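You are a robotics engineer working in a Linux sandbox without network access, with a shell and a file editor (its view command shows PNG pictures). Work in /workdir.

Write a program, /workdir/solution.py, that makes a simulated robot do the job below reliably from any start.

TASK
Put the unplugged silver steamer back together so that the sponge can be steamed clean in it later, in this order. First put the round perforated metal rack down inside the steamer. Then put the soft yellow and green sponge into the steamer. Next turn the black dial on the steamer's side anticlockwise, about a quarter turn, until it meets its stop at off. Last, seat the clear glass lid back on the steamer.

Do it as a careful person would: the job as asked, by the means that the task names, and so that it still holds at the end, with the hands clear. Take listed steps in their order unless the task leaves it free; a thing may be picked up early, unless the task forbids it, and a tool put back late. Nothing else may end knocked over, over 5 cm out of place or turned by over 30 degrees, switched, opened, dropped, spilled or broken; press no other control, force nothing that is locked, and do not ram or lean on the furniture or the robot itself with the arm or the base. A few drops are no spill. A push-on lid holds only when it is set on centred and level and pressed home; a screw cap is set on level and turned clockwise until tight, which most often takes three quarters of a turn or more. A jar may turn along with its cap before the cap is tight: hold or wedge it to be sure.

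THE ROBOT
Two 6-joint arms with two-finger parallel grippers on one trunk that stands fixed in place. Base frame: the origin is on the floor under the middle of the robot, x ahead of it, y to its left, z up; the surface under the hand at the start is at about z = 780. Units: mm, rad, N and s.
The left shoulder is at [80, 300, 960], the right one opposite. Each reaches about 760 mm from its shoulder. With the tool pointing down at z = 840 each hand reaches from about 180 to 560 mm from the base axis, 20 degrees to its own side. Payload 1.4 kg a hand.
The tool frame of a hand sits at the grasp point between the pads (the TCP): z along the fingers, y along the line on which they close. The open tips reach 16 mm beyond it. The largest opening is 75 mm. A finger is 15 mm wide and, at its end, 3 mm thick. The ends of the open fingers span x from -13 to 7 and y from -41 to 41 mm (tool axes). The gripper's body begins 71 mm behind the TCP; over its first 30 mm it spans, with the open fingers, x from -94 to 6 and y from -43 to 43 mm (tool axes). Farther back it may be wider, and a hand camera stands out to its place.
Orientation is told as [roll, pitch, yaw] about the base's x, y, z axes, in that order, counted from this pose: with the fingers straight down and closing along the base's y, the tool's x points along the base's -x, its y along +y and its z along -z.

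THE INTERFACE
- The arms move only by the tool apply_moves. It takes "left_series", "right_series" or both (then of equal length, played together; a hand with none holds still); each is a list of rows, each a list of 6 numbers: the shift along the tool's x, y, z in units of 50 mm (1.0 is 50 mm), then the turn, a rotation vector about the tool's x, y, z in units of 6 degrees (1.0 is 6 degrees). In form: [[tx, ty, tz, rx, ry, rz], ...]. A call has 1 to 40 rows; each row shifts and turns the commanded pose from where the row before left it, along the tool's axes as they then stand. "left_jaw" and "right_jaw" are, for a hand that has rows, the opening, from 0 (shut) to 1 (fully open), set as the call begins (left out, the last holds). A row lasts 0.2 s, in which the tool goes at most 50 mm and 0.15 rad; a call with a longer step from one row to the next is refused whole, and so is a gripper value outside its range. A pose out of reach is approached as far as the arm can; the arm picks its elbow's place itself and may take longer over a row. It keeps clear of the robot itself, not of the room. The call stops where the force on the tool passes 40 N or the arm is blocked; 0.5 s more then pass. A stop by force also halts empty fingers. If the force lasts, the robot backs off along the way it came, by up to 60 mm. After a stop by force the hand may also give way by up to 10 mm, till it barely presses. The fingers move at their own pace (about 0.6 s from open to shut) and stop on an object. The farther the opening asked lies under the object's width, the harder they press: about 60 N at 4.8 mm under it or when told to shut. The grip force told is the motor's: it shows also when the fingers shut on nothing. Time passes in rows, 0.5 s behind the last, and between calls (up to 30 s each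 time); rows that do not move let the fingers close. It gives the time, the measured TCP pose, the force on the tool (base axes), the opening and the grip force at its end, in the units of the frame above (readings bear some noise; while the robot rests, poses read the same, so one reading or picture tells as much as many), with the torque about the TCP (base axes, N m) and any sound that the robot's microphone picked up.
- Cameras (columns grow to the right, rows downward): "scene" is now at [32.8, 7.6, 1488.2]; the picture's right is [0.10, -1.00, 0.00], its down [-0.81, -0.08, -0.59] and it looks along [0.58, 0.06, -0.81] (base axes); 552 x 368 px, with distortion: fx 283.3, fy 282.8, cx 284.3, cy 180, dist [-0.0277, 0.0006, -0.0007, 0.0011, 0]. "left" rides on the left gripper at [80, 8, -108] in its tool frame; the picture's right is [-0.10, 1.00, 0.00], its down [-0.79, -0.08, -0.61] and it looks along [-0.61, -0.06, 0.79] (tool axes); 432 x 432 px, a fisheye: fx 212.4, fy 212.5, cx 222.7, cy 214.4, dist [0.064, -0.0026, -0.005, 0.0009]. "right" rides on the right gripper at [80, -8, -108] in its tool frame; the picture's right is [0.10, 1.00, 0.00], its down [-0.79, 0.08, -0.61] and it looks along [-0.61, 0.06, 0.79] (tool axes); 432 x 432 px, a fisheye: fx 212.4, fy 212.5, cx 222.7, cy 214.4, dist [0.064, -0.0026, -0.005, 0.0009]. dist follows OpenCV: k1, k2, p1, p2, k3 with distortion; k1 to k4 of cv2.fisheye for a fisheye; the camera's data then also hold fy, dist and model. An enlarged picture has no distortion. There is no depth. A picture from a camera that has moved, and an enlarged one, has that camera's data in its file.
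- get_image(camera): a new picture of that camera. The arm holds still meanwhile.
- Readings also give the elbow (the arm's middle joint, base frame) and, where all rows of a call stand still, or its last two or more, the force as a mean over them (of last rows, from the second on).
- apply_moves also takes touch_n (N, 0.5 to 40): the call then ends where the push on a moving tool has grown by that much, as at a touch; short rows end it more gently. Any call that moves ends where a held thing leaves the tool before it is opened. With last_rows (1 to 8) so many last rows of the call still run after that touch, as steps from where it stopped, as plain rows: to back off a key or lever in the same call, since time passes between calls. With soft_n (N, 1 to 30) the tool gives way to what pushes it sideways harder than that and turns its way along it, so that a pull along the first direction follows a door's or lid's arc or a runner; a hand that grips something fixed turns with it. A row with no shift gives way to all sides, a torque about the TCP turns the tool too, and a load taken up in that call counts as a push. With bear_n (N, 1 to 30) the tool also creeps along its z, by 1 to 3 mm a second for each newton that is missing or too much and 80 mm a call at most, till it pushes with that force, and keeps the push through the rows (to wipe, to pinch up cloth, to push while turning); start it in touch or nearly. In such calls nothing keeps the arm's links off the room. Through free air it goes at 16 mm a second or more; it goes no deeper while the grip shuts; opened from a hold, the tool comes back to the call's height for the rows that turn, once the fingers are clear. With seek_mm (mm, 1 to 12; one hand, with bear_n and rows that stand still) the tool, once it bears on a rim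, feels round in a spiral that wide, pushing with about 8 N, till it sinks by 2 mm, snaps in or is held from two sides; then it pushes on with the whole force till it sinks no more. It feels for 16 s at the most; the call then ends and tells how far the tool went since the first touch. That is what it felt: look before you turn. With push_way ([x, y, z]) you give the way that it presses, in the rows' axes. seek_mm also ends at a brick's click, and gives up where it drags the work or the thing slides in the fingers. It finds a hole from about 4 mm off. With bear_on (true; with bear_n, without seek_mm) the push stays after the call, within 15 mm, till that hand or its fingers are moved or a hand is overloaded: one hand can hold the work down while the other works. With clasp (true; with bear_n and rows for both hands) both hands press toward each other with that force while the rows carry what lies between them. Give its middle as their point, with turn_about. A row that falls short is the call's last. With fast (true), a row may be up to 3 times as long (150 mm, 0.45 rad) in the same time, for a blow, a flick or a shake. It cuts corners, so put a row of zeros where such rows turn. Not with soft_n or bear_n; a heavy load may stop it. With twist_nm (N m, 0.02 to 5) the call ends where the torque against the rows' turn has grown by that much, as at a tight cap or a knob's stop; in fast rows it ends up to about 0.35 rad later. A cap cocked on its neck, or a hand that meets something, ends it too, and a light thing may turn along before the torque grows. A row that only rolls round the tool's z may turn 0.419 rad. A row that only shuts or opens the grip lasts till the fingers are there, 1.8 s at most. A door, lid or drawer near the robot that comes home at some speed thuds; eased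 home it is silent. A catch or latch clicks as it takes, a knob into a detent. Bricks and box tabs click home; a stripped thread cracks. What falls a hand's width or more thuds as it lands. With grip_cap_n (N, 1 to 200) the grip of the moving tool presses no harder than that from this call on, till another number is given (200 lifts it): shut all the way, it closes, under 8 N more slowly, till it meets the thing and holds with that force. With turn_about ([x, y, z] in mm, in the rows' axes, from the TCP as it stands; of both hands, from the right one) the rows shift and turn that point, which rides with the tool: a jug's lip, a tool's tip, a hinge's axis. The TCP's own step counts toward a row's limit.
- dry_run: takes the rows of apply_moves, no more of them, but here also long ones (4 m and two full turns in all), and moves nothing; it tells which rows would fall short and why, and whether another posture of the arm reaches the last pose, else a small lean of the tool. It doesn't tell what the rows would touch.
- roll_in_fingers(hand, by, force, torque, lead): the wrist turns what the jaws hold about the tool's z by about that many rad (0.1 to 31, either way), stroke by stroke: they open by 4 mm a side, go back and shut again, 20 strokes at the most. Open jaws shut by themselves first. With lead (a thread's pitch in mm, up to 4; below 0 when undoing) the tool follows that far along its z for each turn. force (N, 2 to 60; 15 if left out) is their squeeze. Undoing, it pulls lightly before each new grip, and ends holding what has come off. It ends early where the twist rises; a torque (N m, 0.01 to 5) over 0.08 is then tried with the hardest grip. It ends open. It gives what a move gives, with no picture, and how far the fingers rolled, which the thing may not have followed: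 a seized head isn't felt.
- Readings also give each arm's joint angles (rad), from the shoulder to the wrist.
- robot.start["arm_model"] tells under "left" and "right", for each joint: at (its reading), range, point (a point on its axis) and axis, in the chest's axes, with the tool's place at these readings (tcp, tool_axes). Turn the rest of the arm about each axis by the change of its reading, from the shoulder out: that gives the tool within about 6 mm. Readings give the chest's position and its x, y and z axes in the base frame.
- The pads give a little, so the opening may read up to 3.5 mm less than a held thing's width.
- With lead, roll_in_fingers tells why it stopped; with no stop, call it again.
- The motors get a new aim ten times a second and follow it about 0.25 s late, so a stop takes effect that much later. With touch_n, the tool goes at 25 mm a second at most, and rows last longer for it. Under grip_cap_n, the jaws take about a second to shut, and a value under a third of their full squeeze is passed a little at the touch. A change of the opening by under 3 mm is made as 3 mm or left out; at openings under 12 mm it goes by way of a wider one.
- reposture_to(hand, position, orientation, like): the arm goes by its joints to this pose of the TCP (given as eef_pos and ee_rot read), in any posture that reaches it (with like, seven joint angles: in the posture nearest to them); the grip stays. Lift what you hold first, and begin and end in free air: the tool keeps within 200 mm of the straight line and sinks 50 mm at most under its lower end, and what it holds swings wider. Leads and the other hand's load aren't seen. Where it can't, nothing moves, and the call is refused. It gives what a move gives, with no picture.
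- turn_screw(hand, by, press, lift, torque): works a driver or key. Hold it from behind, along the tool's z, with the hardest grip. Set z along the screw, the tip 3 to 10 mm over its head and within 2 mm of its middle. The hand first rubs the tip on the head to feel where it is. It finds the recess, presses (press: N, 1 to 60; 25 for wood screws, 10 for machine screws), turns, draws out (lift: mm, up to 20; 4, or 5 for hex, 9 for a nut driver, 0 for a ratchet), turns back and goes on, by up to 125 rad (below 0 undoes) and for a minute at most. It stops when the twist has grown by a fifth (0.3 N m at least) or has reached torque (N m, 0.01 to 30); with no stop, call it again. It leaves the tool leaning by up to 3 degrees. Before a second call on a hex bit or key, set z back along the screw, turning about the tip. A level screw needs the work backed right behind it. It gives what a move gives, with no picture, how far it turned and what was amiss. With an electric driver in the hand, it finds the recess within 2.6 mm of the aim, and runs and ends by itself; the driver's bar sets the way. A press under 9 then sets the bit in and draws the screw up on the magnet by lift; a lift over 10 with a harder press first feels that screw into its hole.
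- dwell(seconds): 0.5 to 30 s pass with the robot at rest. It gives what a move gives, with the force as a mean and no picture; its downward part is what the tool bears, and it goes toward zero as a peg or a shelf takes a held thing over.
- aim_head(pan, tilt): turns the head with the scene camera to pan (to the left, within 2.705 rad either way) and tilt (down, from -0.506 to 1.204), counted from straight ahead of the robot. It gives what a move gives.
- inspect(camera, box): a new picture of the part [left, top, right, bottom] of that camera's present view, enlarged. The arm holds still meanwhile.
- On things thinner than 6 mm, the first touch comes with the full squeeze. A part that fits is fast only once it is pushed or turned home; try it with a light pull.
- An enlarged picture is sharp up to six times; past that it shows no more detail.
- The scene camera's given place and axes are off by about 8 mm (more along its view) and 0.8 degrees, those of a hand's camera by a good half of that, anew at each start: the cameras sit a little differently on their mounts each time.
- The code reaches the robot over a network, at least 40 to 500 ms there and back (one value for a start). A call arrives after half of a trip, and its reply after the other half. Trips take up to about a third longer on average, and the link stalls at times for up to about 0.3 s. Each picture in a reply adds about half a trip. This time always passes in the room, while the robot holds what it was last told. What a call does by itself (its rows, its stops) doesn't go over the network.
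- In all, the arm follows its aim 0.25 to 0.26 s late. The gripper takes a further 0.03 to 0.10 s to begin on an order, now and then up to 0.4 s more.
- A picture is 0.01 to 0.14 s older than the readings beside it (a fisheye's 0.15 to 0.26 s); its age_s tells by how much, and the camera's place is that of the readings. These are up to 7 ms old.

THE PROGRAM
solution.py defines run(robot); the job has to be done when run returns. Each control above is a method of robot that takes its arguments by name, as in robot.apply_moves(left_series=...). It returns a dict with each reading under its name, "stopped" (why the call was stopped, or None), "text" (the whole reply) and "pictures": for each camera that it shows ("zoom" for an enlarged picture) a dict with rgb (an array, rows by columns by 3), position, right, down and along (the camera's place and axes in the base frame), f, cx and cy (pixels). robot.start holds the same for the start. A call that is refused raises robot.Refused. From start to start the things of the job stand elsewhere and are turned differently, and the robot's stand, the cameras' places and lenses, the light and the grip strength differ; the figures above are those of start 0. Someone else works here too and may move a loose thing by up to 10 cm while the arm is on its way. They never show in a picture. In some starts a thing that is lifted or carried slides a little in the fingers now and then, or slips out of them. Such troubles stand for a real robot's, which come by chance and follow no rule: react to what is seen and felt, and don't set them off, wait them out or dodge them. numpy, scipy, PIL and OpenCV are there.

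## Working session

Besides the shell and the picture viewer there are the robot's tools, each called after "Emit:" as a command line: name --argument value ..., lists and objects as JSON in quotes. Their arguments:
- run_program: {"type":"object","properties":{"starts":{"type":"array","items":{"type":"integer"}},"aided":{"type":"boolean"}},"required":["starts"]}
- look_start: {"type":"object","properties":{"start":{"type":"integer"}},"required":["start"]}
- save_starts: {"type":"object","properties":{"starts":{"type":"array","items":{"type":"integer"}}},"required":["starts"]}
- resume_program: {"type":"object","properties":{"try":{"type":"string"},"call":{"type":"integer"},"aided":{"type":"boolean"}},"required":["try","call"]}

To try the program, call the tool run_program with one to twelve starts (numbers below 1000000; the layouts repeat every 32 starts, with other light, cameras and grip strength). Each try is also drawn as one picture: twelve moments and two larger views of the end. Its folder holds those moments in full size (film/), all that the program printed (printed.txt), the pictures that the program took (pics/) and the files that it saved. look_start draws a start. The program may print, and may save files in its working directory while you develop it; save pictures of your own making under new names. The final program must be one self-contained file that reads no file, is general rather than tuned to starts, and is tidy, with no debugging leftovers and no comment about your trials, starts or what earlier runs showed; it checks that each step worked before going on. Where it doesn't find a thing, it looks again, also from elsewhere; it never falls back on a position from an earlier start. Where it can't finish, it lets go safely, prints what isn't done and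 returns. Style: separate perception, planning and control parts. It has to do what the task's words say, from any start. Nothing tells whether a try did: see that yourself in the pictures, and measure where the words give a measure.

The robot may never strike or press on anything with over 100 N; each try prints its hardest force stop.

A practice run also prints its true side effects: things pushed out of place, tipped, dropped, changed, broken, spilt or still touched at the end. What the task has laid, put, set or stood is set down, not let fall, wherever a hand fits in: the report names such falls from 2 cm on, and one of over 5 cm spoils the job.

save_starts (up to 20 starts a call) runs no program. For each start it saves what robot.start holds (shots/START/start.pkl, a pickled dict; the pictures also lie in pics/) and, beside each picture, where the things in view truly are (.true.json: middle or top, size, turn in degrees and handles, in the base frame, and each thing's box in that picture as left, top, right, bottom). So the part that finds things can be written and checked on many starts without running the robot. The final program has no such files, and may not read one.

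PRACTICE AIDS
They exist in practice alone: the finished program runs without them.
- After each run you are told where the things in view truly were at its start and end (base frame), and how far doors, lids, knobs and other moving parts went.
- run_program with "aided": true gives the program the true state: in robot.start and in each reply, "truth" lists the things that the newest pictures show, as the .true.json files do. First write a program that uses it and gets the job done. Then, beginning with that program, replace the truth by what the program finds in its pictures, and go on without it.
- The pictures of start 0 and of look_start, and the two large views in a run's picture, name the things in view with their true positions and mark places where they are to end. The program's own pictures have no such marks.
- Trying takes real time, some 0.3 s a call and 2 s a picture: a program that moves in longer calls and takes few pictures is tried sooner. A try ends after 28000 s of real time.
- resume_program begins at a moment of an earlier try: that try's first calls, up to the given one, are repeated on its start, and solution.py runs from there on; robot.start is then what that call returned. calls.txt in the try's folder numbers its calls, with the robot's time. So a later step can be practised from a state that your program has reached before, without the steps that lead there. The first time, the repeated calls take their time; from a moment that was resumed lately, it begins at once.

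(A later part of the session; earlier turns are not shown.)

```bash
cd /workdir; sed -n 1,300p src/e_job.py
```

```text
# ---------------------------------------------------------------- the job

class Job:
    """The steps of the job. Each looks how things stand and does what is missing, so it can be taken up again."""

    def __init__(self, robot):
        self.link = Link(robot)
        self.hands = Hand(self.link, 'left'), Hand(self.link, 'right')
        self.eyes, self.things, self.steamer_home = Eyes(self.link), {}, None

    # ------------------------------------------------------------ shared moves

    def planner(self, hand, opening=None, without=None, margin=0.0):
        opening = hand.read('opening') if opening is None else opening
        return Planner(hand.arm, self.things, opening, hand.load, without, margin)

    def go(self, hand, q, jaw=None):
        """Moves through free air to a posture."""
        if hand.load is None:
            hand.sag = np.zeros(6)
        route = self.planner(hand, max(jaw or 0, hand.read('opening'))).route(hand.goal, q)
        hand.follow(route, 40.0 if hand.load is None else 25.0, jaw)

    def rest(self, hand):
        hand.leave()
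        hand.arm.forget_bias()
        home = plan_rest(hand.arm)
        if norm(hand.goal - home) > 0.01:
            self.go(hand, home)
            hand.synchronise()

    def note(self, name, T):
        before = axis(self.things[name], 0) if name in self.things else [-1, -0.4, 0]
        self.things[name] = upright(T, RESTING_Z[name])
        if name == 'steamer':
            self.things[name] = self.things[name] @ spin(math.pi * (axis(T, 0) @ before < 0))
            self.things['dial'] = self.things[name] @ DIAL

    def find(self, name):
        """Looks for a thing on the table; returns its frame, or None."""
        T = self.eyes.find(name)
        if T is not None:
            self.note(name, T)
            return self.things[name]
        if name == 'steamer':
            raise Trouble('the steamer is not to be seen')
        self.things.pop(name, None)
        return None

    def recheck(self, name):
        """Makes sure that nobody has moved a thing while the arm came near."""
        T = self.eyes.shifted(name, self.things[name])
        if T is not None:
            self.note(name, T)
            raise Trouble(f'the {name} has been moved')

    def check_steamer(self, hand):
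        """Sets the arm's bias by the steamer's rim."""
        self.eyes.sight(hand, 'steamer', self.things['steamer'])

    def take(self, hand, name, hold):
        """Notes a thing as the hand's load, if the fingers have closed on it."""
        if not hand.holds(name):
            raise Trouble(f'the fingers missed the {name}')
        hand.load, hand.source, hand.way_back = (name, hold), origin(self.things.pop(name)), []

    def lift(self, hand):
        """Raises the load straight up; the command learns its weight on the way."""
        for part in (45, 35):
            hand.follow(Planner(hand.arm, {}, 45).line(hand.goal, Z * part)[0], 15.0)
            hand.trim()
        if not hand.holds(hand.load[0]):
            raise Trouble(f'the {hand.load[0]} has slipped out of the fingers')

    def weigh(self, hand, shape, reach, lean, depth, turned=False):
        """Measures the load with the scene camera and returns its frame. What the arm's bias can't explain has slid."""
        name, hold = hand.load
        T = self.eyes.measure(shape, hand.tool() @ hold, reach, lean, depth, turned)
        if T is None:
            raise Trouble(f'the {name} is not to be seen in the fingers')
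        shift = hand.arm.bias_shift + origin(T - hand.tool() @ hold)
        hand.arm.bias_shift = unit(shift) * min(norm(shift), 20)
        hand.load = name, np.linalg.inv(hand.tool()) @ T
        return T

    def carrier(self):
        return next((hand for hand in self.hands if hand.load is not None), None)

    def nearest_hand(self, name):
        return min(self.hands, key=lambda hand: hand.arm.reach(self.things[name]))

    def put_back(self):
        """Stands what a hand holds where it was taken from, and draws the hand clear of it."""
        hand = self.carrier()
        if hand is None:
            return
        name, hold = hand.load
        planner = Planner(hand.arm, self.things, Hand.OPENINGS[name])
        path = plan_set_down(planner, hold, hand.source, hand.goal)
        self.go(hand, path[0])
        hand.settle(4.0)
        hand.lower(path[1:], 10.0)
        hand.sag, hand.way_back = np.zeros(6), []
        hand.let_go(Hand.OPENINGS[name])
        self.note(name, hand.tool() @ hold)
        hand.follow(planner.line(hand.goal, -75 * axis(hand.tool(), 2))[0], 15.0)
        self.rest(hand)

    def plan_way_in(self, plan, hand, opening, before=None):
        path, misfit = plan(self.planner(hand, opening), None if before is None else before[-1])
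        if misfit > OUT_OF_REACH:
            raise Trouble(f'the {hand.name} hand does not reach into the steamer')
        return path

    def prepare(self):
        """Swings the arms out of the view, calibrates the cameras and finds the things."""
        for hand in self.hands:
            self.eyes.calibrate(hand, self.link.robot.start['pictures'][hand.name])
        for hand in self.hands:
            hand.follow(self.planner(hand).line(hand.goal, Z * 90)[0])
            self.rest(hand)
        rack = self.eyes.find('rack')
        if rack is not None:
            self.eyes.level_by(rack)
        for name in ('sponge', 'lid'):
            self.find(name)

    def recover(self):
        """Brings both hands clear of the work; they keep what they still hold."""
        for hand in self.hands:
            if hand.load is not None and not hand.holds(hand.load[0]):
                hand.load, hand.sag = None, np.zeros(6)
            if hand.load is None and hand.unclasp is not None:
                hand.let_go(hand.unclasp)
            self.rest(hand)

    def clear_away(self):
        self.recover()
        self.put_back()
        self.return_steamer()

    # ------------------------------------------------------------ the steamer

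    def draw_steamer_near(self):
        """Slides the steamer nearer if it stands too far off for the hands to reach down into it."""
        steamer = self.find('steamer')
        if max(hand.arm.reach(steamer) for hand in self.hands) > DEEP_REACH:
            self.put_back()
            self.slide_steamer(lambda: plan_steamer_place([hand.arm for hand in self.hands], self.things))

    def return_steamer(self):
        """Slides the steamer back to where it stood."""
        for _ in range(3):
            if self.steamer_home is None or norm(origin(self.find('steamer')) - self.steamer_home) < 20:
                self.steamer_home = None
                return
            self.slide_steamer(lambda: self.steamer_home)
        raise Trouble('the steamer does not slide back to its place')

    def shift_both(self, shift, pace=8.0):
        self.link.play({hand: hand.rows_along(hand.line(shift), pace) for hand in self.hands})

    def grasp_rim(self):
        """Takes the steamer by both sides of its rim."""
        steamer = self.things['steamer']
        bearing = np.mean([hand.arm.bearing(origin(steamer)) for hand in self.hands])

        def approach(hand, seeds):
            way = heading(bearing + hand.arm.side * math.pi / 2)
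            return plan_rim_approach(self.planner(hand, 52, 'steamer'), steamer, way, seeds)

        for hand in self.hands:
            self.go(hand, approach(hand, hand.arm.seeds(origin(steamer), 6, 0.0, 0.4))[0], jaw=52)
            self.check_steamer(hand)
        self.recheck('steamer')
        for hand in self.hands:
            path = approach(hand, hand.goal)
            hand.enter(path[:-2], 20.0)
            hand.settle(4.0, 2)
            hand.unclasp = 52
            hand.enter(path[-2:], 10.0)
            hand.settle(4.0, 2)
        for hand in self.hands:
            hand.grip(200)
            if not hand.holds('steamer'):
                raise Trouble("the fingers missed the steamer's rim")

    def slide_steamer(self, target):
        """Carries the steamer to a place with both hands, just clear of the table."""
        self.grasp_rim()
        start = origin(self.things['steamer'])
        self.steamer_home = start if self.steamer_home is None else self.steamer_home
        shift = target() - start
        stages = math.ceil(norm(shift) / 30)
        for hand in self.hands:
            hand.goal = hand.posture()
            hand.bear(4.0)
        try:
            for part in [Z * 16] + [shift / stages] * stages:
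                self.shift_both(part)
                for _ in range(4):
                    if not all(hand.holds('steamer') for hand in self.hands):
                        raise Trouble("the steamer's rim has slipped out of the fingers")
                    before = [hand.burden for hand in self.hands]
                    for hand in self.hands:
                        hand.bear(hand.burden, hand.lag()[0][2])
                    if np.abs(np.subtract(before, [hand.burden for hand in self.hands])).max() < 0.5:
                        break
                    self.shift_both(0 * Z)
        finally:
            self.release_rim()
        self.find('steamer')

    def release_rim(self):
        for hand in self.hands:
            hand.sag = np.zeros(6)
        self.shift_both(-16 * Z, 5.0)
        for hand in self.hands:
            hand.goal = hand.posture()
            hand.way_back = hand.line(Z * 35 - 70 * axis(hand.tool(), 2))
        self.shift_both(0 * Z, 5.0)
        for hand in self.hands:
            hand.let_go(52)
            hand.leave()
        for hand in self.hands:
            self.rest(hand)

    # ------------------------------------------------------------ the rack

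    def put_rack(self):
        self.draw_steamer_near()
        if self.carrier() is None and self.find('rack') is not None:
            self.pick_rack(self.nearest_hand('rack'))
        if self.carrier() is not None:
            self.lower_rack(self.carrier())
        self.level_rack()

    def stand_off_rack(self, hand, rack):
        """Brings the open fingers before the plate's edge; returns the rack's frame by the nearest leg, and the hold."""
        planner = self.planner(hand, 40, 'rack')
        rack, hold, grasp = plan_rack_grasp(planner, rack)
        ready = plan_rack_approach(planner, rack, hold, grasp)[0]
        self.go(hand, self.planner(hand, 40).line(ready, Z * 70)[0][-1], jaw=40)
        self.recheck('rack')
        self.eyes.sight(hand, 'rack', rack)
        hand.enter(plan_rack_approach(planner, rack, hold, hand.goal)[:1], 20.0)
        hand.settle()
        return rack, hold

    def pick_rack(self, hand):
        rack = self.things['rack']
        for _ in range(2):
            rack, hold = self.stand_off_rack(hand, rack)
            view, other = self.eyes.hand_view(hand, origin(rack) - Z * 25, 75), rack @ spin(math.pi / 3)
            if legs_shown(view, rack) >= legs_shown(view, other):
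                break
            rack = other
            hand.leave()
        else:
            raise Trouble("the rack's legs are not to be made out")
        self.recheck('rack')
        planner = self.planner(hand, 40, 'rack')
        hand.unclasp = 40
        hand.enter(plan_rack_approach(planner, rack, hold, hand.goal)[1:])
        hand.settle()
        dip = -axis(hand.tool(), 2)[2]
        hand.follow(planner.line(hand.goal, Z * (2 + 70 * dip))[0], 3.0, jaw=0, grip_cap_n=200)
        hand.grip(200)
        self.take(hand, 'rack', hold)
        self.lift(hand)

    def lower_rack(self, hand):
        hand.arm.forget_bias()
        path = self.plan_way_in(plan_rack_entry, hand, 3)
        self.go(hand, path[0])
        self.recheck('steamer')
        for reach in (30.0, 10.0):
            hand.settle(4.0)
            self.weigh(hand, 'rack', reach, 0.15, reach, turned=True)
            path = self.plan_way_in(plan_rack_entry, hand, 3, path)
            hand.follow(path[:1], 15.0)
        hand.lower(path[1:], 12.0)
        hand.trim()
        hand.follow(self.planner(hand, without='steamer').line(hand.goal, -Z * 8)[0], 6.0)
        hand.let_go(14)
        hand.set_jaw(28)
        hand.leave(12.0)
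        self.rest(hand)

    def look_inside(self, hand):
        """Looks into the steamer from above; returns the view, placed by the rim."""
        rim = origin(self.things['steamer'])
        self.go(hand, plan_look(self.planner(hand, 0, margin=25.0), rim - Z * 70, rim + Z * 190)[0], jaw=0)
        self.check_steamer(hand)
        return self.eyes.hand_view(hand, rim - Z * 90, 125)

    def find_rack_inside(self, hand, before=None):
        """The rack's frame in the steamer, its x along the leg that stands highest."""
```

```bash
cd /workdir; sed -n 300,600p src/e_job.py; cat src/hooks.py src/x3.py src/x4.py; cat dev/ed.py dev/sl.sh dev/tr.sh dev/sm.py
```

```text
        """The rack's frame in the steamer, its x along the leg that stands highest."""
        T, support = rack_inside(self.look_inside(hand), self.things['steamer'])
        if support < 0.3:
            raise Trouble('the rack is not to be seen in the steamer')
        frames = T @ turns_about_z(2 * math.pi, 6)
        if before is not None and tilt(T) < rad(35):
            frames = frames[np.argmax(axis(frames, 0) @ axis(before, 0))] @ turns_about_z(2 * math.pi, 3)
        return frames[np.argmax(axis(frames, 0)[:, 2])]

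    def plan_press(self, hand, rack):
        """The way to press the rack's raised leg down, as near over that leg as the hand gets; and its miss."""
        plate = origin(self.things['steamer']) - Z * (POT_DEPTH - RACK_HEIGHT)
        for out in (48, 56, 65):
            path, miss = plan_rack_push(self.planner(hand, 0), origin(rack) + axis(rack, 0) * out,
                                        plate + heading(azimuth(axis(rack, 0))) * out)
            if miss < 2:
                break
        return path, miss

    def level_rack(self):
        """Presses the leaning rack down onto its feet with the shut fingers."""
        hand, other = sorted(self.hands, key=lambda hand: hand.arm.reach(self.things['steamer']))
        rack = self.find_rack_inside(hand)
        for attempt in range(3):
            if tilt(rack) < rad(6):
                break
            if self.plan_press(other, rack)[1] < self.plan_press(hand, rack)[1] - 4:
                self.rest(hand)
                hand, other, rack = other, hand, self.find_rack_inside(other, rack)
            self.go(hand, self.plan_press(hand, rack)[0][0], jaw=0)
            self.check_steamer(hand)
            path = self.plan_press(hand, rack)[0]
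            hand.enter(path[:5], 20.0)
            hand.trim()
            hand.enter(path[5:], 8.0)
            for _ in range(1 + attempt):
                hand.trim()
                hand.follow(self.planner(hand, 0, 'steamer').line(hand.goal, -Z * 3, 10.0)[0], 6.0)
            hand.sag = np.zeros(6)
            hand.leave()
            rack = self.find_rack_inside(hand, rack)
        self.rest(hand)
        if tilt(rack) >= rad(6):
            print(f'Not done: the rack still leans by {math.degrees(tilt(rack)):.0f} degrees in the steamer.')

    # ------------------------------------------------------------ the sponge

    def put_sponge(self):
        steamer = self.find('steamer')
        if self.carrier() is None and self.find('sponge') is not None:
            self.pick_sponge(self.nearest_hand('sponge'))
        hand = self.carrier() or min(self.hands, key=lambda hand: hand.arm.reach(steamer))
        if hand.load is not None:
            self.lower_sponge(hand)
        inside = sponge_inside(self.look_inside(hand), steamer)
        self.rest(hand)
        if inside < 0.3:
            raise Trouble('the sponge is not to be seen in the steamer')

    def pick_sponge(self, hand):
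        sponge, choices = self.things['sponge'], []
        for hold in (sponge_hold(rad(dip)) for dip in (70, 82, 94)):
            cost = 2 * plan_sponge_entry(Planner(hand.arm, {'steamer': self.things['steamer']}, 68, ('sponge', hold)))[1]
            choices += [(end, hold, cost) for end in sponge @ turns_about_z(2 * math.pi, 2)]
        choices.sort(key=lambda choice: choice[2])
        goals = [(pose_goal(end @ np.linalg.inv(hold)), cost) for end, hold, cost in choices]
        planner = self.planner(hand, 75, 'sponge')
        index, _, ready = plan_grasp(planner, goals, hand.arm.seeds(origin(sponge), 8), 0, 80)
        sponge, hold, _ = choices[index]

        def above(*lifts):
            return planner.track([pose_goal(moved(sponge @ np.linalg.inv(hold), Z * lift)) for lift in lifts], hand.goal)[0]

        self.go(hand, ready, jaw=75)
        self.recheck('sponge')
        self.eyes.sight(hand, 'sponge', sponge)
        hand.enter(above(60, 38), 20.0)
        hand.settle()
        self.eyes.sight(hand, 'sponge', sponge, 15.0)
        hand.follow(above(33), 10.0)
        hand.settle()
        hand.unclasp = 75
        hand.enter(above(15, 0), 10.0)
        hand.settle(3.0, 1)
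        hand.grip(15)
        self.take(hand, 'sponge', hold)
        self.lift(hand)

    def lower_sponge(self, hand):
        hand.arm.forget_bias()
        path = self.plan_way_in(plan_sponge_entry, hand, 68)
        self.go(hand, path[0])
        self.recheck('steamer')
        hand.settle(4.0)
        self.check_steamer(hand)
        T, support = SHAPES['sponge'].measure(self.eyes.hand_view(hand), hand.tool() @ hand.load[1], 15.0, 0.25, 8.0)
        if support > 0.35:
            hand.load = 'sponge', np.linalg.inv(hand.tool()) @ T
        path = self.plan_way_in(plan_sponge_entry, hand, 68, path)
        hand.follow(path[:1], 15.0)
        hand.lower(path[1:], 15.0)
        hand.settle(3.0, 1)
        hand.let_go(68)
        hand.leave(15.0)

    # ------------------------------------------------------------ the dial

    def read_dial(self, hand):
        """Looks at the dial from the front; returns the turn of its pointer."""
        dial = self.things['dial']
        eye = origin(dial) + axis(dial, 2) * 190 + Z * 70
        self.go(hand, plan_look(self.planner(hand, 24, margin=20.0), origin(dial), eye)[0], jaw=24)
        turn, support = dial_turn(self.eyes.hand_view(hand, origin(dial), 75), dial)
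        if support < 0.4:
            if axis(dial, 2)[0] > -0.5:
                self.things['steamer'] = self.things['steamer'] @ spin(math.pi)
            raise Trouble(f'the {hand.name} hand does not see the dial on this side')
        return max(turn, 0.0)

    def turn_dial(self):
        self.find('steamer')
        hand = min(self.hands, key=lambda hand: plan_dial(self.planner(hand, 24, 'dial'), self.things['dial'], 0.0)[2])
        for slack in (4, 4, 12, 12):
            turn = self.read_dial(hand)
            if turn > DIAL_OFF - rad(slack):
                return self.rest(hand)
            self.twist(hand, turn)
        raise Trouble('the dial does not go to its stop')

    def twist(self, hand, turn):
        """Takes the dial by its bar, which stands at a turn, and turns it against the stop."""
        dial, planner = self.things['dial'], self.planner(hand, 24, 'dial')
        away = axis(dial, 2) * 15 + Z * 35
        self.go(hand, planner.line(plan_dial(planner, dial, turn)[0][0], away)[0][-1])
        self.recheck('steamer')
        for stage, reach in enumerate((35.0, 10.0)):
            self.eyes.sight(hand, 'dial', dial @ spin(turn), reach)
            entry, turning, _ = plan_dial(planner, dial, turn)
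            hand.enter(entry[stage:stage + 1])
            hand.settle()
        hand.unclasp = 24
        hand.enter(entry[2:], 8.0)
        hand.settle(2.5, 1)
        hand.grip(30)
        if not hand.holds('dial'):
            raise Trouble("the fingers missed the dial's bar")
        with contextlib.suppress(Trouble):
            hand.follow(turning[1:], 15.0)
            hand.follow(turning[-2:-1], 15.0)
        hand.way_back = planner.line(hand.goal, axis(dial, 2) * 30 + Z * 8)[0]
        hand.way_back += planner.line(hand.way_back[-1], away)[0]
        hand.let_go(24)
        hand.leave(15.0)

    # ------------------------------------------------------------ the lid

    def seat(self):
        return moved(self.things['steamer'], -Z * LID_SKIRT)

    def is_seated(self, lid):
        return tilt(lid) < rad(1.1) and origin(lid - self.seat())[2] < 5

    def find_lid_on_steamer(self):
        self.eyes.survey(self.eyes.GAZES[0])
        lid = self.eyes.measure('lid', self.seat(), lean=0.08, turned=True)
        if lid is None:
            raise Trouble('the lid is not to be seen')
        self.things['lid'] = lid
        return lid

    def put_lid(self):
        if self.carrier() is not None:
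            self.find('steamer')
        elif self.find('lid') is not None:
            self.find('steamer')
            self.pick_lid(self.nearest_hand('lid'))
        elif self.is_seated(self.find_lid_on_steamer()):
            return
        else:
            self.pick_lid(min(self.hands, key=lambda hand: hand.arm.reach(self.things['lid'])))
        self.seat_lid(self.carrier())
        if not self.is_seated(self.find_lid_on_steamer()):
            raise Trouble('the lid is not down on its seat')

    def pick_lid(self, hand):
        lid, goals = self.things['lid'], []
        for dip in np.radians([25, 32, 39, 46, 53]):
            hold = np.linalg.inv(frame(Z * KNOB_HEIGHT, tool_axes(0.0, dip)))
            seat = plan_lid_seat(Planner(hand.arm, {'steamer': self.things['steamer']}, 45), hold, 90)[1]
            goals.append((knob_goal(lid, dip), 2 * seat + 10 * abs(dip - rad(36))))
        planner = self.planner(hand, 70, 'lid')
        index, _, ready = plan_grasp(planner, goals, hand.arm.seeds(origin(lid), 8, 0.0, 0.5), 55, 20)

        def approach():
            grasp = planner.posture(goals[index][0], hand.goal, near=hand.goal)[0]
            return planner.line(grasp, Z * 10 - 45 * axis(hand.arm.tool(grasp), 2))[0][::-1] + [grasp]

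        self.go(hand, ready, jaw=70)
        self.recheck('lid')
        self.eyes.sight(hand, 'lid', lid)
        hand.enter(approach()[:1])
        hand.settle()
        self.eyes.sight(hand, 'lid', lid, 12.0)
        hand.unclasp = 70
        hand.enter(approach())
        hand.settle()
        hand.grip(200)
        self.take(hand, 'lid', np.linalg.inv(hand.tool()) @ lid)
        self.lift(hand)

    def seat_lid(self, hand):
        hand.arm.forget_bias()
        self.go(hand, plan_lid_seat(self.planner(hand), hand.load[1], 70)[0])
        self.recheck('steamer')
        free, home = Planner(hand.arm, {}, 45), origin(self.seat())

        def bring_to(point):
            hand.follow(free.track([held(hand.load[1], level_goal(point))], hand.goal)[0], 6.0)

        for lift, reach, lean, depth in ((35, 30.0, 0.17, 25.0), (16, 10.0, 0.08, 5.0), (12, 8.0, 0.06, 4.0)):
            hand.settle(4.0, 2)
            self.weigh(hand, 'held lid', reach, lean, depth, turned=reach > 20)
            bring_to(home + Z * lift)
        hand.settle(1.5)
        hand.way_back = [hand.goal]
        aim = home - Z * 2
        for _ in range(5):
            bring_to(aim)
            lid = self.weigh(hand, 'held lid', 8.0, 0.06, 4.0)
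            if self.is_seated(lid) and origin(lid)[2] < home[2] + 2.5:
                break
            aim = aim + (home - origin(lid) + 1.5 * unit(axis(lid, 2) * [1, 1, 0])) * [1, 1, 0.5]
        hand.sag, hand.way_back = np.zeros(6), []
        hand.follow([hand.goal], 6.0)
        hand.let_go(70)
        self.things['lid'] = self.seat()
        hand.follow(free.line(hand.goal, Z * 25 - 60 * axis(hand.tool(), 2))[0], 15.0)
        self.rest(hand)


def attempt(step, recover=None, tries=6):
    """Runs a step; after a trouble it recovers and takes the step up again. Returns whether it got done."""
    for number in range(tries):
        try:
            if number and recover:
                recover()
            step()
            return True
        except Trouble as trouble:
            print(f'{step.__name__}: {trouble}')
    return False


def run(robot):
    job = Job(robot)
    steps = {'find the things': job.prepare, 'put the rack in': job.put_rack, 'put the sponge in': job.put_sponge,
             'turn the dial off': job.turn_dial, 'seat the lid': job.put_lid}
    for index, step in enumerate(steps.values()):
        if not attempt(step, job.recover):
            attempt(job.clear_away, tries=3)
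            print('Not done:', ', '.join(list(steps)[index:]) + '.')
            return


# ======== dev hooks ========
import pickle,time,sys
np.set_printoptions(precision=1,suppress=True,linewidth=220)
LOG=[];NAMES={'rack':'steaming rack','steamer':'food steamer','sponge':'sponge','dial':'food steamer heat dial','lid':'food steamer lid'}
TRUTH={};TAG=[''];OUT=[];N=[0];JOB=[None]
def say(*a):
    if not OUT: OUT.append(open('trace.txt','w'))
    print(*a,file=OUT[0],flush=True)
def caller(k=2,n=2):
    f=sys._getframe(k);o=[]
    while f and len(o)<n:
        if f.f_code.co_name not in('call','follow','picture','hand_view','close_up','wrapped','<module>','enter','<genexpr>','<lambda>'): o.append(f.f_code.co_name)
        f=f.f_back
    return '<'.join(o)
def describe(T):
    R=T[:3,:3];z=R[:,2];az=math.atan2(z[1],z[0]);el=math.asin(np.clip(-z[2],-1,1));y=np.array([-math.sin(az),math.cos(az),0]);x=np.cross(y,z)
    return '%s%s'%(T[:3,3].round().astype(int),np.degrees([az,el,math.atan2(R[:,0]@y,R[:,0]@x)]).round().astype(int))
def thing(T): return '%s yaw %.0f tilt %.1f high %.0f'%(origin(T),np.degrees(azimuth(axis(T,0))),np.degrees(tilt(T)),np.degrees(azimuth(-axis(T,2))))
def truth_frame(name,t):
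    c=np.array(t['centre'],float)
    if name=='sponge':
        k=np.array(t['corners'])[:,:2];e=k[1]-k[0];f=k[2]-k[1];yaw=azimuth(e if norm(e)>norm(f) else f)
    else: yaw=rad(t['yaw']+{'steamer':-90,'rack':17.2,'lid':0}[name])
    return frame([c[0],c[1],RESTING_Z[name]],rotation(Z*yaw))
def brief(t): return ' '.join('%s %s'%(k[0],v) for k,v in t.items() if k in('centre','yaw','tilt','now'))
_call=Link.call
def call(self,control,**a):
    N[0]+=1
    try: r=_call(self,control,**a)
    except Trouble as e: say('   !! refused',N[0],e);raise
    now={n:t for t in r.get('truth',[]) for n in NAMES if NAMES[n]==t['name']}
    for n,t in now.items():
        if n not in TRUTH or brief(TRUTH[n])!=brief(t): say('      TRUE',n,brief(t))
    TRUTH.update(now)
    for t in r.get('truth',[]):
        if 'plug' in t['name'] and TRUTH.get('plug')!=brief(t): TRUTH['plug']=brief(t);say('      PLUG',brief(t))
    if r.get('pictures'):
        LOG.append(dict(n=N[0],tag=caller(1,3),control=control,args=a,truth=now,things=dict(JOB[0].things) if JOB[0] else {},readings={k:v for k,v in self.readings.items() if k not in('pictures','text','truth')}))
        pickle.dump(LOG,open('log.pkl','wb'))
    notes=[(k,v) for k,v in r.items() if k not in self.robot.start and not any(w in k for w in('so far','allow','mean','truth','taken','times;'))]
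    if notes or r.get('stopped'): say('   !!',N[0],r.get('stopped'),notes)
    return r
Link.call=call
_follow=Hand.follow
def follow(self,path,*a,**k):
    try: _follow(self,path,*a,**k)
    finally:
        s,t=self.lag();say('  %d %s %s %s lag %s %.1f sag %s F %s op %.1f'%(N[0],self.name[0],caller(),describe(self.tool()),s.round().astype(int),np.degrees(norm(t)),np.degrees(self.sag).round().astype(int),np.round(self.read('force')).astype(int),self.read('opening')))
Hand.follow=follow
_both=Job.shift_both
def shift_both(job,*a,**k):
    try: _both(job,*a,**k)
    finally:
        for self in job.hands:
            s,t=self.lag();say('  %d %s both %s lag %s %.0f V %.1f err %.0f Fz %.0f op %.1f'%(N[0],self.name[0],describe(self.tool()),s.round().astype(int),np.degrees(norm(t)),getattr(self,'burden',0),norm(origin(self.aim-self.reading())),self.read('force')[2],self.read('opening')))
Job.shift_both=shift_both
_set_jaw=Hand.set_jaw
def set_jaw(self,*a,**k):
    try: _set_jaw(self,*a,**k)
    finally: say('  %d %s jaw %s %s op %.1f'%(N[0],self.name[0],caller(),describe(self.tool()),self.read('opening')))
Hand.set_jaw=set_jaw
_print=print
def print(*a,**k):
    _print(*a,**k)
    if 'file' not in k: say('PRINT',*a)
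_picture=Eyes.picture
def picture(self,*a,**k):
    v=_picture(self,*a,**k);LOG[-1]['camera']=v.camera;v.index=len(LOG)-1;pickle.dump(LOG,open('log.pkl','wb'));return v
Eyes.picture=picture
_measure=Shape.measure
def measure(self,view,guess,*a,**k):
    T,q=_measure(self,view,guess,*a,**k);name=[n for n in SHAPES if SHAPES[n] is self][0]
    if hasattr(view,'index'): LOG[view.index].setdefault('fits',[]).append((name,guess,T,q,a,k));pickle.dump(LOG,open('log.pkl','wb'))
    if JOB[0]: say('    %d fit %s %s %.2f %s off %s %s'%(N[0],name,caller(2,2),q,thing(T),origin(T-guess).round(),np.degrees(turn_between(guess,T)).round()))
    return T,q
Shape.measure=measure
def traced(name,show):
    f=globals()[name]
    def wrapped(*a,**k):
        r=f(*a,**k)
        if JOB[0]: say('    %s'%name,show(r,*a))
        return r
    globals()[name]=wrapped
for n_,s_ in dict(legs_shown=lambda r,v,T:'%.2f yaw %.0f'%(r,np.degrees(azimuth(axis(T,0)))%120),mount_error=lambda r,*a:r,
    plan_rack_entry=lambda r,P,*a:'%.0f %s hold %s'%(r[1],thing(P.arm.tool(r[0][-1])@P.load[1]),origin(P.load[1])),plan_rack_press=lambda r,P,*a:'%.0f %s'%(r[1],describe(P.arm.tool(r[0][-1]))),
    plan_sponge_entry=lambda r,P,*a:'%.0f %s'%(r[1],thing(P.arm.tool(r[0][-1])@P.load[1])),plan_dial=lambda r,*a:'%.0f'%r[2],sponge_inside=lambda r,*a:'%.2f'%r,dial_turn=lambda r,*a:'%.2f turn %.0f'%(r[1],np.degrees(r[0]))).items():
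    if n_ in globals(): traced(n_,s_)
traced('rack_inside',lambda r,v,S:'%.2f %s rel %s'%(r[1],thing(r[0]),origin(r[0])-30*axis(r[0],2)-origin(S)))
_attempt=attempt
def attempt(step,*a,**k):
    JOB[0]=step.__self__;say('=====',step.__name__)
    return _attempt(step,*a,**k)
_gr=Job.grasp_rim
def gr(self):
    _gr(self)
    for h in self.hands: self.eyes.hand_view(h)
Job.grasp_rim=gr
def run(robot):
    job=JOB[0]=Job(robot);job.prepare();job.find('rack')
    S=job.find('steamer');say('shift',plan_steamer_place([h.arm for h in job.hands],job.things)-origin(S))
    attempt(job.draw_steamer_near,job.recover,3)
    say('moved',origin(job.things['steamer']-S))
    attempt(job.return_steamer,job.recover,1)
    say('left',origin(job.things['steamer']-S))
def sub(p,*pairs):
    p='/workdir/src/'+p;s=open(p).read()
    for a,b in pairs:
        if isinstance(a,tuple):
            i=s.index(a[0]);j=s.index(a[1],i) if a[1] else len(s);s=s[:i]+b+s[j:]
        else:
            assert a in s,(p,a);s=s.replace(a,b)
    open(p,'w').write(s)
sed 's/  */ /g; s/\[ /[/g; s/\.0\([],]\)/\1/g' /workdir/runs/$1_start$2/trace.txt | cut -c1-120 | sed -n '/^shift/,$p' | grep -E "both|PLUG|TRUE steamer|jaw grip|=====|^shift|^moved|!!" | head -${3:-60}
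#!/bin/sh
# tr.sh RUN START STEP : part of a trace
awk -v s="$3" '/^=====/{p=($2==s)} p' /workdir/runs/$1_start$2/trace.txt | sed 's/  */ /g; s/\[ /[/g; s/\.0\([],]\)/\1/g' | cut -c1-150
"""sm.py RUN : one-glance summary of each start from the traces"""
from lib import *
import re
for r in runs(sys.argv[1]):
    L=open(f'/workdir/runs/{r}/trace.txt').read().split('\n');last={};first={};step='';ev=[];tl=[]
    for l in L:
        if l.startswith('====='): step=l.split()[1]
        m=re.match(r'\s+TRUE (\w+) c (\[.*?\])(.*)',l)
        if m:
            c=np.array(eval(m[2]));rest=dict(zip(m[3].split()[::2],map(float,m[3].split()[1::2])));n=m[1];last[n]=(c,rest);first.setdefault(n,(c,rest))
        if l.startswith('PRINT'): ev.append(l[6:90])
        if '!!' in l and 'click' not in l: ev.append(re.sub(r'\s+',' ',l)[:110])
        m=re.match(r'\s+rack_inside (\S+) .* tilt (\S+)',l)
        if m: tl.append('%s/%.0f(%s)'%(m[1][1:],float(m[2]),'%.0f'%last['rack'][1]['t']))
    S=last['steamer'][0]
    def rel(n): return '%s %s t%s'%(n,(last[n][0]-S*[1,1,0]).astype(int).tolist(),last[n][1].get('t','')) if n in last else n+' ?'
    print(r[9:],'pot',first['steamer'][0][:2].astype(int),'moved %.0f'%np.linalg.norm(S-first['steamer'][0]),rel('rack'),*tl,rel('sponge'),'dial',last.get('dial',(0,{}))[1].get('n'),rel('lid'))
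    for e in ev[:int(sys.argv[2]) if len(sys.argv)>2 else 8]: print('      ',e)
```

```bash
cd /workdir; sh dev/sl.sh 024 0 140
```

```text
shift [-100. -15. 0.]
 PLUG c [821, -80, 801] y 90.0 t 2
 TRUE steamer c [606, 16, 900] y -7.0 t 0
 PLUG c [821, -80, 801] y 90.0 t 3
 32 l jaw grip<grasp_rim [604 115 1011][-1 45 0] op 16.5
 TRUE steamer c [606, 16, 900] y -6.0 t 0
 33 r jaw grip<grasp_rim [610 -80 1008][1 43 1] op 17.1
 TRUE steamer c [604, 16, 900] y -6.0 t 0
 PLUG c [822, -80, 801] y 91.0 t 4
 36 l both [601 116 1014][0 45 1] lag [1 0 13] 2 V 4.0 err 50 Fz -8 op 16.5
 36 r both [608 -80 1010][2 43 0] lag [1 -1 13] 2 V 4.0 err 48 Fz -5 op 17.1
 TRUE steamer c [602, 16, 900] y -6.0 t 0
 37 l both [600 115 1014][-1 45 1] lag [3 1 13] 2 V 5.3 err 61 Fz -12 op 16.5
 37 r both [606 -80 1010][2 43 0] lag [4 0 13] 2 V 5.3 err 59 Fz -6 op 17.1
 TRUE steamer c [595, 15, 901] y -6.0 t 1
 PLUG c [822, -79, 801] y 94.0 t 5
 38 l both [595 115 1015][0 46 1] lag [8 1 12] 3 V 6.5 err 69 Fz -12 op 16.5
 38 r both [601 -81 1012][2 44 0] lag [8 0 12] 3 V 6.6 err 69 Fz -4 op 17.1
 TRUE steamer c [580, 13, 901] y -6.0 t 1
 PLUG c [822, -79, 801] y 100.0 t 5
 39 l both [577 110 1015][-1 47 1] lag [2 2 13] 2 V 6.8 err 65 Fz -8 op 16.2
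 39 r both [583 -82 1012][2 45 1] lag [2 -2 12] 2 V 6.8 err 69 Fz 1 op 17.1
 40 l both [577 110 1015][-1 47 1] lag [2 2 12] 2 V 7.5 err 68 Fz -9 op 16.2
 40 r both [583 -82 1011][2 45 1] lag [2 -2 13] 2 V 7.1 err 70 Fz -5 op 17.1
 TRUE steamer c [549, 7, 903] y -7.0 t 3
 PLUG c [822, -74, 801] y 114.0 t 11
 41 l both [550 106 1017][-1 49 1] lag [4 2 10] 3 V 7.9 err 68 Fz -5 op 16.2
 41 r both [555 -87 1014][1 47 0] lag [5 0 10] 3 V 7.3 err 68 Fz -5 op 17.1
 TRUE steamer c [522, 3, 908] y -6.0 t 3
 PLUG c [819, -68, 801] y 125.0 t 12
 42 l both [524 102 1021][-1 49 1] lag [6 2 7] 3 V 8.2 err 65 Fz -6 op 16.2
 42 r both [530 -92 1018][2 48 1] lag [6 1 7] 3 V 7.6 err 65 Fz -4 op 17.1
 43 l both [524 102 1021][-1 49 1] lag [5 2 7] 3 V 8.9 err 67 Fz -11 op 16.2
 43 r both [530 -92 1017][2 48 0] lag [6 0 7] 3 V 8.3 err 68 Fz -13 op 17.1
 TRUE steamer c [501, 1, 916] y -6.0 t 3
 PLUG c [815, -64, 801] y 134.0 t 12
 44 l both [502 101 1029][0 49 2] lag [3 0 -1] 2 V 9.4 err 61 Fz -8 op 16.2
 44 r both [508 -94 1026][2 48 0] lag [3 -1 -1] 2 V 8.7 err 61 Fz -6 op 17.1
 TRUE steamer c [492, 1, 904] y -6.0 t 3
 PLUG c [812, -61, 801] y 137.0 t 12
 45 l both [494 100 1016][0 50 2] lag [11 0 -4] 2 V 9.2 err 11 Fz -0 op 16.2
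 45 r both [500 -94 1011][2 49 0] lag [11 -1 -3] 2 V 8.6 err 11 Fz 6 op 17.1
 TRUE steamer c [491, 1, 904] y -6.0 t 3
 46 l both [493 100 1016][0 50 3] lag [1 0 0] 0 V 9.2 err 1 Fz -2 op 16.2
 46 r both [499 -94 1011][2 49 1] lag [1 1 0] 0 V 8.6 err 2 Fz -2 op 17.1
 TRUE steamer c [486, -1, 900] y -5.0 t 0
 PLUG c [812, -60, 801] y 138.0 t 12
moved [-121.7 -16.1 0. ]
 66 l jaw grip<grasp_rim [487 97 1008][-2 53 -1] op 15.6
 TRUE steamer c [486, -1, 900] y -4.0 t 0
 PLUG c [811, -60, 801] y 139.0 t 13
 67 r jaw grip<grasp_rim [487 -95 1005][0 53 2] op 15.9
 TRUE steamer c [480, -2, 900] y -3.0 t 0
 PLUG c [808, -57, 801] y 142.0 t 13
 70 l both [479 97 1011][-3 56 -1] lag [7 0 13] 3 V 4.0 err 37 Fz -13 op 15.0
 70 r both [483 -95 1007][1 55 2] lag [4 -1 14] 3 V 4.0 err 37 Fz -11 op 15.6
 TRUE steamer c [479, -1, 900] y -3.0 t 0
 71 l both [478 96 1011][-3 56 -1] lag [7 0 13] 3 V 5.3 err 44 Fz -4 op 15.0
 71 r both [483 -95 1007][1 55 2] lag [4 -1 13] 3 V 5.4 err 45 Fz -10 op 15.6
 TRUE steamer c [479, -2, 901] y -3.0 t 0
 PLUG c [807, -56, 801] y 143.0 t 12
 72 l both [478 96 1011][-3 56 -2] lag [8 1 13] 3 V 6.6 err 51 Fz -11 op 15.0
 72 r both [483 -96 1008][0 56 2] lag [5 0 13] 3 V 6.7 err 52 Fz -12 op 15.6
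 TRUE steamer c [479, -1, 904] y -3.0 t 0
 73 l both [478 96 1015][-3 56 -2] lag [8 0 9] 3 V 7.9 err 56 Fz -10 op 15.0
 73 r both [483 -95 1011][1 55 3] lag [4 -1 10] 3 V 8.0 err 57 Fz -13 op 15.6
 TRUE steamer c [480, -1, 905] y -3.0 t 0
 74 l both [478 96 1016][-3 56 -2] lag [7 1 8] 3 V 8.9 err 59 Fz -13 op 15.0
 74 r both [483 -95 1012][1 55 3] lag [4 -1 9] 3 V 9.0 err 61 Fz -11 op 15.6
 TRUE steamer c [503, 2, 913] y -3.0 t 2
 PLUG c [806, -56, 801] y 132.0 t 10
 75 l both [499 100 1024][-4 55 -2] lag [11 1 0] 2 V 8.9 err 53 Fz -14 op 15.0
 75 r both [504 -92 1020][1 54 3] lag [7 -1 0] 2 V 9.0 err 53 Fz -11 op 15.6
 TRUE steamer c [529, 6, 913] y -3.0 t 3
 PLUG c [806, -55, 801] y 118.0 t 10
 76 l both [523 103 1023][-4 54 -2] lag [11 1 1] 2 V 8.9 err 56 Fz -13 op 15.0
 76 r both [528 -89 1020][1 53 3] lag [8 -1 0] 2 V 9.0 err 56 Fz -14 op 15.6
 TRUE steamer c [552, 11, 910] y -3.0 t 4
 PLUG c [807, -55, 801] y 108.0 t 10
 77 l both [544 107 1022][-4 53 -2] lag [13 0 2] 3 V 9.0 err 60 Fz -13 op 15.0
 77 r both [550 -85 1018][3 52 4] lag [9 -2 2] 2 V 9.0 err 61 Fz -3 op 15.6
 TRUE steamer c [571, 27, 900] y 1.0 t 0
 PLUG c [808, -54, 801] y 104.0 t 12
 !! 78 stopped in row 6 (right hand): the held thing left the tool; the commanded pose is now the measured one [('stoppe
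 78 l both [561 120 1009][-2 54 -3] lag [0 -1 1] 0 V 9.2 err 0 Fz -4 op 15.0
 78 r both [588 -80 1062][6 42 8] lag [0 0 0] 0 V 9.2 err 0 Fz 1 op 0.0
 TRUE steamer c [571, 27, 900] y 0.0 t 0
 79 l both [561 120 1009][-2 53 -3] lag [0 -1 -14] 1 V 9.2 err 17 Fz 6 op 15.0
 79 r both [586 -80 1047][5 43 8] lag [2 1 0] 0 V 9.2 err 3 Fz 4 op 0.0
 80 l both [561 120 1009][-2 53 -3] lag [0 0 0] 0 V 9.2 err 3 Fz 3 op 15.0
 80 r both [586 -81 1043][5 43 8] lag [0 1 4] 0 V 9.2 err 6 Fz 2 op 0.0
```

```bash
cd /workdir; cat dev/sv.py; cat dev/lib.py; cat dev/q1.py; ls dev
```

```text
"""sv.py RUN(prefix or full) TAGSUBSTR [cols size] : show pictures with fits"""
from lib import *
globals().update(load('a_base.py','b_see.py','b_things.py'))
o=[]
for r in [x for p in sys.argv[1].split(',') for x in ([p] if 'start' in p else runs(p))]:
    for e,c in pics(r):
        if not any((t[1:]==str(e['n']) if t[0]=='#' else (t.rstrip('!') in e['tag'] and (t[-1]!='!' or e['control']=='inspect'))) for t in sys.argv[2].split(',')): continue
        v=View(c);v.camera=e['camera'];im=cv2.resize(gam(c['rgb'],.6),None,fx=2,fy=2,interpolation=cv2.INTER_CUBIC)
        for f in e.get("fits",[])[:1]: draw(v,f[2],SHAPES[f[0]].fine,im=im)
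        o.append(('%s #%d %s'%(r[4:],e['n'],e['tag'][:30]),im))
sheet(o,*map(int,sys.argv[3:] or(4,420)));print(len(o))
import sys,pickle,json,glob,os,numpy as np,cv2
def load(*parts):
    g={};exec(compile(''.join(open('/workdir/src/'+p).read() for p in parts),'src','exec'),g);return g
def pic(run,n):
    f=[f for f in glob.glob(f'/workdir/runs/{run}/pics/{n:03d}_*.png')][0]
    c=json.load(open(f[:-4]+'.json'));c['rgb']=cv2.imread(f)[...,::-1].copy();return c
def log(run): return pickle.load(open(f'/workdir/runs/{run}/log.pkl','rb'))
def start(s): return pickle.load(open(f'/workdir/shots/{s%32}/start.pkl','rb'))
def runs(p): return sorted((os.path.basename(r) for r in glob.glob(f'/workdir/runs/{p}_start*')),key=lambda r:int(r.split('start')[1]))
def sheet(ims,cols,size,out='/workdir/dev/v.png'):
    o=[]
    for t,i in ims:
        k=size/max(i.shape[:2]);i=cv2.resize(np.ascontiguousarray(i),None,fx=k,fy=k,interpolation=cv2.INTER_AREA if k<1 else cv2.INTER_CUBIC);cv2.putText(i,t,(3,12),0,.42,(255,255,0));o.append(i)
    H=max(i.shape[0] for i in o);W=max(i.shape[1] for i in o);S=np.zeros((H*((len(o)+cols-1)//cols),W*cols,3),'uint8')
    for k,i in enumerate(o): S[H*(k//cols):H*(k//cols)+i.shape[0],W*(k%cols):W*(k%cols)+i.shape[1]]=i
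    cv2.imwrite(out,S[...,::-1])
def gam(i,g=.7): return (255*(i/255)**g).astype('uint8')
np.set_printoptions(precision=1,suppress=True,linewidth=200)
def pics(run,*tags):
    fs=[f for f in sorted(glob.glob(f'/workdir/runs/{run}/pics/*.png')) if not os.path.basename(f).startswith('000_')]
    out=[]
    for e,f in zip(log(run),fs):
        if tags and e['tag'] not in tags: continue
        c=json.load(open(f[:-4]+'.json'));c['rgb']=cv2.imread(f)[...,::-1].copy();out.append((e,c))
    return out
def draw(view,T,outline,col=(255,255,0),im=None,k=2):
    if im is None: im=cv2.resize(gam(np.array(view.data['rgb'])),None,fx=k,fy=k,interpolation=cv2.INTER_CUBIC)
    P=outline[:,0]@T[:3,:3].T+T[:3,3]
    for u,v in view.project(P):
        if abs(u)<3000 and abs(v)<3000: cv2.circle(im,(int((u+.5)*k-.5),int((v+.5)*k-.5)),1,col,-1)
    return im
def truth(s,name):
    t={}
    for c in('left','right','scene'):
        for x in json.load(open(f'/workdir/shots/{s%32}/pics/000_{c}.true.json'))['things']: t[x['name']]=x
    return t[{'rack':'steaming rack','steamer':'food steamer','sponge':'sponge','dial':'food steamer heat dial','lid':'food steamer lid'}[name]]
from k4 import *
for s in range(32):
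    T={n:tf(s,n) for n in('steamer','rack','sponge','lid')};st=start(s);A=[Arm(st,n) for n in('left','right')]
    print(s,*[str(origin(T[n])[:2].astype(int)) for n in T],'yaw %.0f'%np.degrees(azimuth(axis(T['steamer'],0))),'L%.0f R%.0f'%tuple(a.reach(T['steamer']) for a in A))
print(np.array(st['arm_model']['left']['range']))
cam.py
core.py
corr.pkl
dbg.py
e1.py
e2.py
e3.py
e4.py
e5.py
e6.py
e7.py
e8.py
ed.py
f1.py
fake.py
g1.py
g2.py
g3.py
g4.py
k1.py
k2.py
k3.py
k4.py
k5.py
k6.py
k7.py
k8.py
k9.py
kin.py
lib.py
m0.png
m1.png
m2.png
m3.png
mont.py
o1.txt
o2.txt
p1.py
p2.py
plan.py
q1.py
q2.py
s1.py
s2.py
show.py
sl.sh
sm.py
summ.py
sv.py
t1.py
t10.py
t11.py
t12.py
t13.py
t14.py
t2.py
t3.py
t4.py
t5.py
t6.py
t7.py
t8.py
t9.py
tr.sh
v.png
v1.png
v2.png
v_lid.png
v_steamer.png
xlib.py
```

```bash
cd /workdir/dev; python sv.py 024 gr 4 400; cd ..; sh dev/sl.sh 024 30 140 | grep -v "r both" | cut -c1-100
```

```text
24
shift [-150. 0. 0.]
 28 l jaw grip<grasp_rim [660 92 1007][-1 36 -1] op 16.2
 29 r jaw grip<grasp_rim [656 -102 1004][0 38 0] op 17.2
 TRUE steamer c [648, 0, 900] y -90.0 t 0
 32 l both [656 92 1011][-1 36 -1] lag [4 0 13] 2 V 4.0 err 62 Fz -7 op 16.2
 TRUE steamer c [645, 0, 901] y -90.0 t 1
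 33 l both [652 92 1011][-1 37 -1] lag [7 0 13] 3 V 5.0 err 73 Fz -12 op 16.2
 TRUE steamer c [625, 0, 900] y -90.0 t 0
 34 l both [630 90 1010][-2 38 -1] lag [0 2 14] 2 V 5.0 err 64 Fz -10 op 15.8
 TRUE steamer c [623, 1, 900] y -90.0 t 0
 35 l both [629 90 1011][-2 38 -1] lag [1 2 13] 2 V 5.7 err 69 Fz -5 op 15.8
 TRUE steamer c [593, 0, 900] y -90.0 t 0
 36 l both [599 89 1011][-3 40 -1] lag [2 3 13] 3 V 6.0 err 71 Fz -5 op 15.8
 TRUE steamer c [561, 0, 900] y -89.0 t 0
 37 l both [567 89 1011][-3 41 -1] lag [4 3 14] 3 V 6.1 err 70 Fz -6 op 15.5
 TRUE steamer c [527, 0, 901] y -90.0 t 1
 38 l both [535 89 1010][-3 43 -1] lag [6 3 14] 4 V 6.3 err 69 Fz -10 op 15.5
 TRUE steamer c [496, -1, 904] y -89.0 t 1
 39 l both [505 89 1013][-3 43 -1] lag [6 3 12] 4 V 6.6 err 67 Fz -6 op 15.8
 40 l both [505 89 1013][-3 43 -1] lag [6 2 12] 4 V 7.1 err 69 Fz -10 op 15.8
 TRUE steamer c [494, -2, 901] y -89.0 t 0
 41 l both [502 88 1007][-3 42 0] lag [9 3 2] 3 V 7.4 err 10 Fz 6 op 15.5
 TRUE steamer c [494, -2, 900] y -89.0 t 0
 42 l both [502 89 1007][-3 42 0] lag [1 0 0] 0 V 7.4 err 5 Fz 4 op 15.5
 TRUE steamer c [493, -2, 900] y -89.0 t 0
moved [-159.9 -1.1 0. ]
 PLUG c [816, -79, 801] y 138.0 t 6
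 TRUE steamer c [492, -3, 900] y -89.0 t 0
 PLUG c [816, -79, 801] y 139.0 t 6
 62 l jaw grip<grasp_rim [495 95 1006][-1 54 0] op 17.2
 63 r jaw grip<grasp_rim [494 -103 1007][-1 53 0] op 16.8
 TRUE steamer c [489, -3, 900] y -88.0 t 0
 PLUG c [816, -79, 801] y 141.0 t 6
 66 l both [492 94 1009][-2 56 0] lag [3 1 14] 3 V 4.0 err 37 Fz -12 op 16.8
 TRUE steamer c [489, -3, 901] y -88.0 t 1
 67 l both [491 95 1009][-2 56 0] lag [4 0 13] 3 V 5.4 err 44 Fz -11 op 16.8
 TRUE steamer c [487, -3, 901] y -88.0 t 1
 PLUG c [816, -79, 801] y 142.0 t 6
 68 l both [490 95 1010][-3 56 0] lag [5 0 12] 3 V 6.7 err 52 Fz -6 op 16.8
 TRUE steamer c [486, -1, 902] y -88.0 t 1
 69 l both [490 95 1012][-2 57 0] lag [5 0 11] 3 V 7.9 err 58 Fz -16 op 16.8
 TRUE steamer c [488, -1, 907] y -88.0 t 0
 PLUG c [816, -80, 801] y 143.0 t 5
 70 l both [491 96 1017][-2 56 0] lag [4 -1 5] 3 V 9.0 err 58 Fz -10 op 16.8
 TRUE steamer c [515, 0, 913] y -88.0 t 1
 PLUG c [816, -79, 801] y 143.0 t 5
 71 l both [514 98 1023][-2 54 0] lag [7 -2 0] 2 V 9.0 err 54 Fz -11 op 16.8
 TRUE steamer c [538, -2, 911] y -88.0 t 2
 PLUG c [816, -79, 801] y 141.0 t 6
 72 l both [537 97 1019][-3 54 0] lag [10 -2 3] 2 V 9.0 err 61 Fz -14 op 16.8
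 TRUE steamer c [566, 0, 911] y -88.0 t 3
 PLUG c [816, -78, 801] y 130.0 t 6
 73 l both [562 99 1020][-2 53 0] lag [11 -3 2] 3 V 9.3 err 65 Fz -12 op 16.8
 TRUE steamer c [594, 0, 907] y -88.0 t 5
 PLUG c [818, -77, 801] y 119.0 t 7
 74 l both [587 100 1016][-3 51 -1] lag [12 -3 5] 3 V 9.5 err 73 Fz -16 op 16.8
 TRUE steamer c [618, -1, 910] y -88.0 t 6
 PLUG c [820, -76, 801] y 110.0 t 9
 75 l both [609 100 1018][-3 47 -2] lag [15 -2 2] 4 V 9.4 err 78 Fz -11 op 16.8
 76 l both [609 100 1018][-4 47 -2] lag [15 -2 2] 4 V 8.8 err 78 Fz -6 op 16.8
 TRUE steamer c [619, -1, 909] y -88.0 t 6
 77 l both [611 99 1018][-4 46 -3] lag [13 -1 2] 3 V 8.2 err 72 Fz 0 op 17.2
 TRUE steamer c [630, -3, 902] y -88.0 t 1
 PLUG c [819, -76, 801] y 109.0 t 8
 78 l both [632 97 1016][-4 43 -4] lag [16 2 3] 4 V 8.2 err 77 Fz -5 op 17.5
 TRUE steamer c [631, -3, 902] y -88.0 t 1
 79 l both [633 97 1016][-4 43 -4] lag [16 2 3] 4 V 7.7 err 77 Fz -2 op 17.5
 TRUE steamer c [634, -2, 900] y -88.0 t 0
 PLUG c [819, -76, 801] y 109.0 t 7
 80 l both [639 96 1011][-5 41 -4] lag [11 2 -7] 2 V 7.3 err 19 Fz 4 op 17.2
 81 l both [638 96 1011][-4 41 -4] lag [1 0 -1] 0 V 7.3 err 8 Fz 6 op 17.2
```

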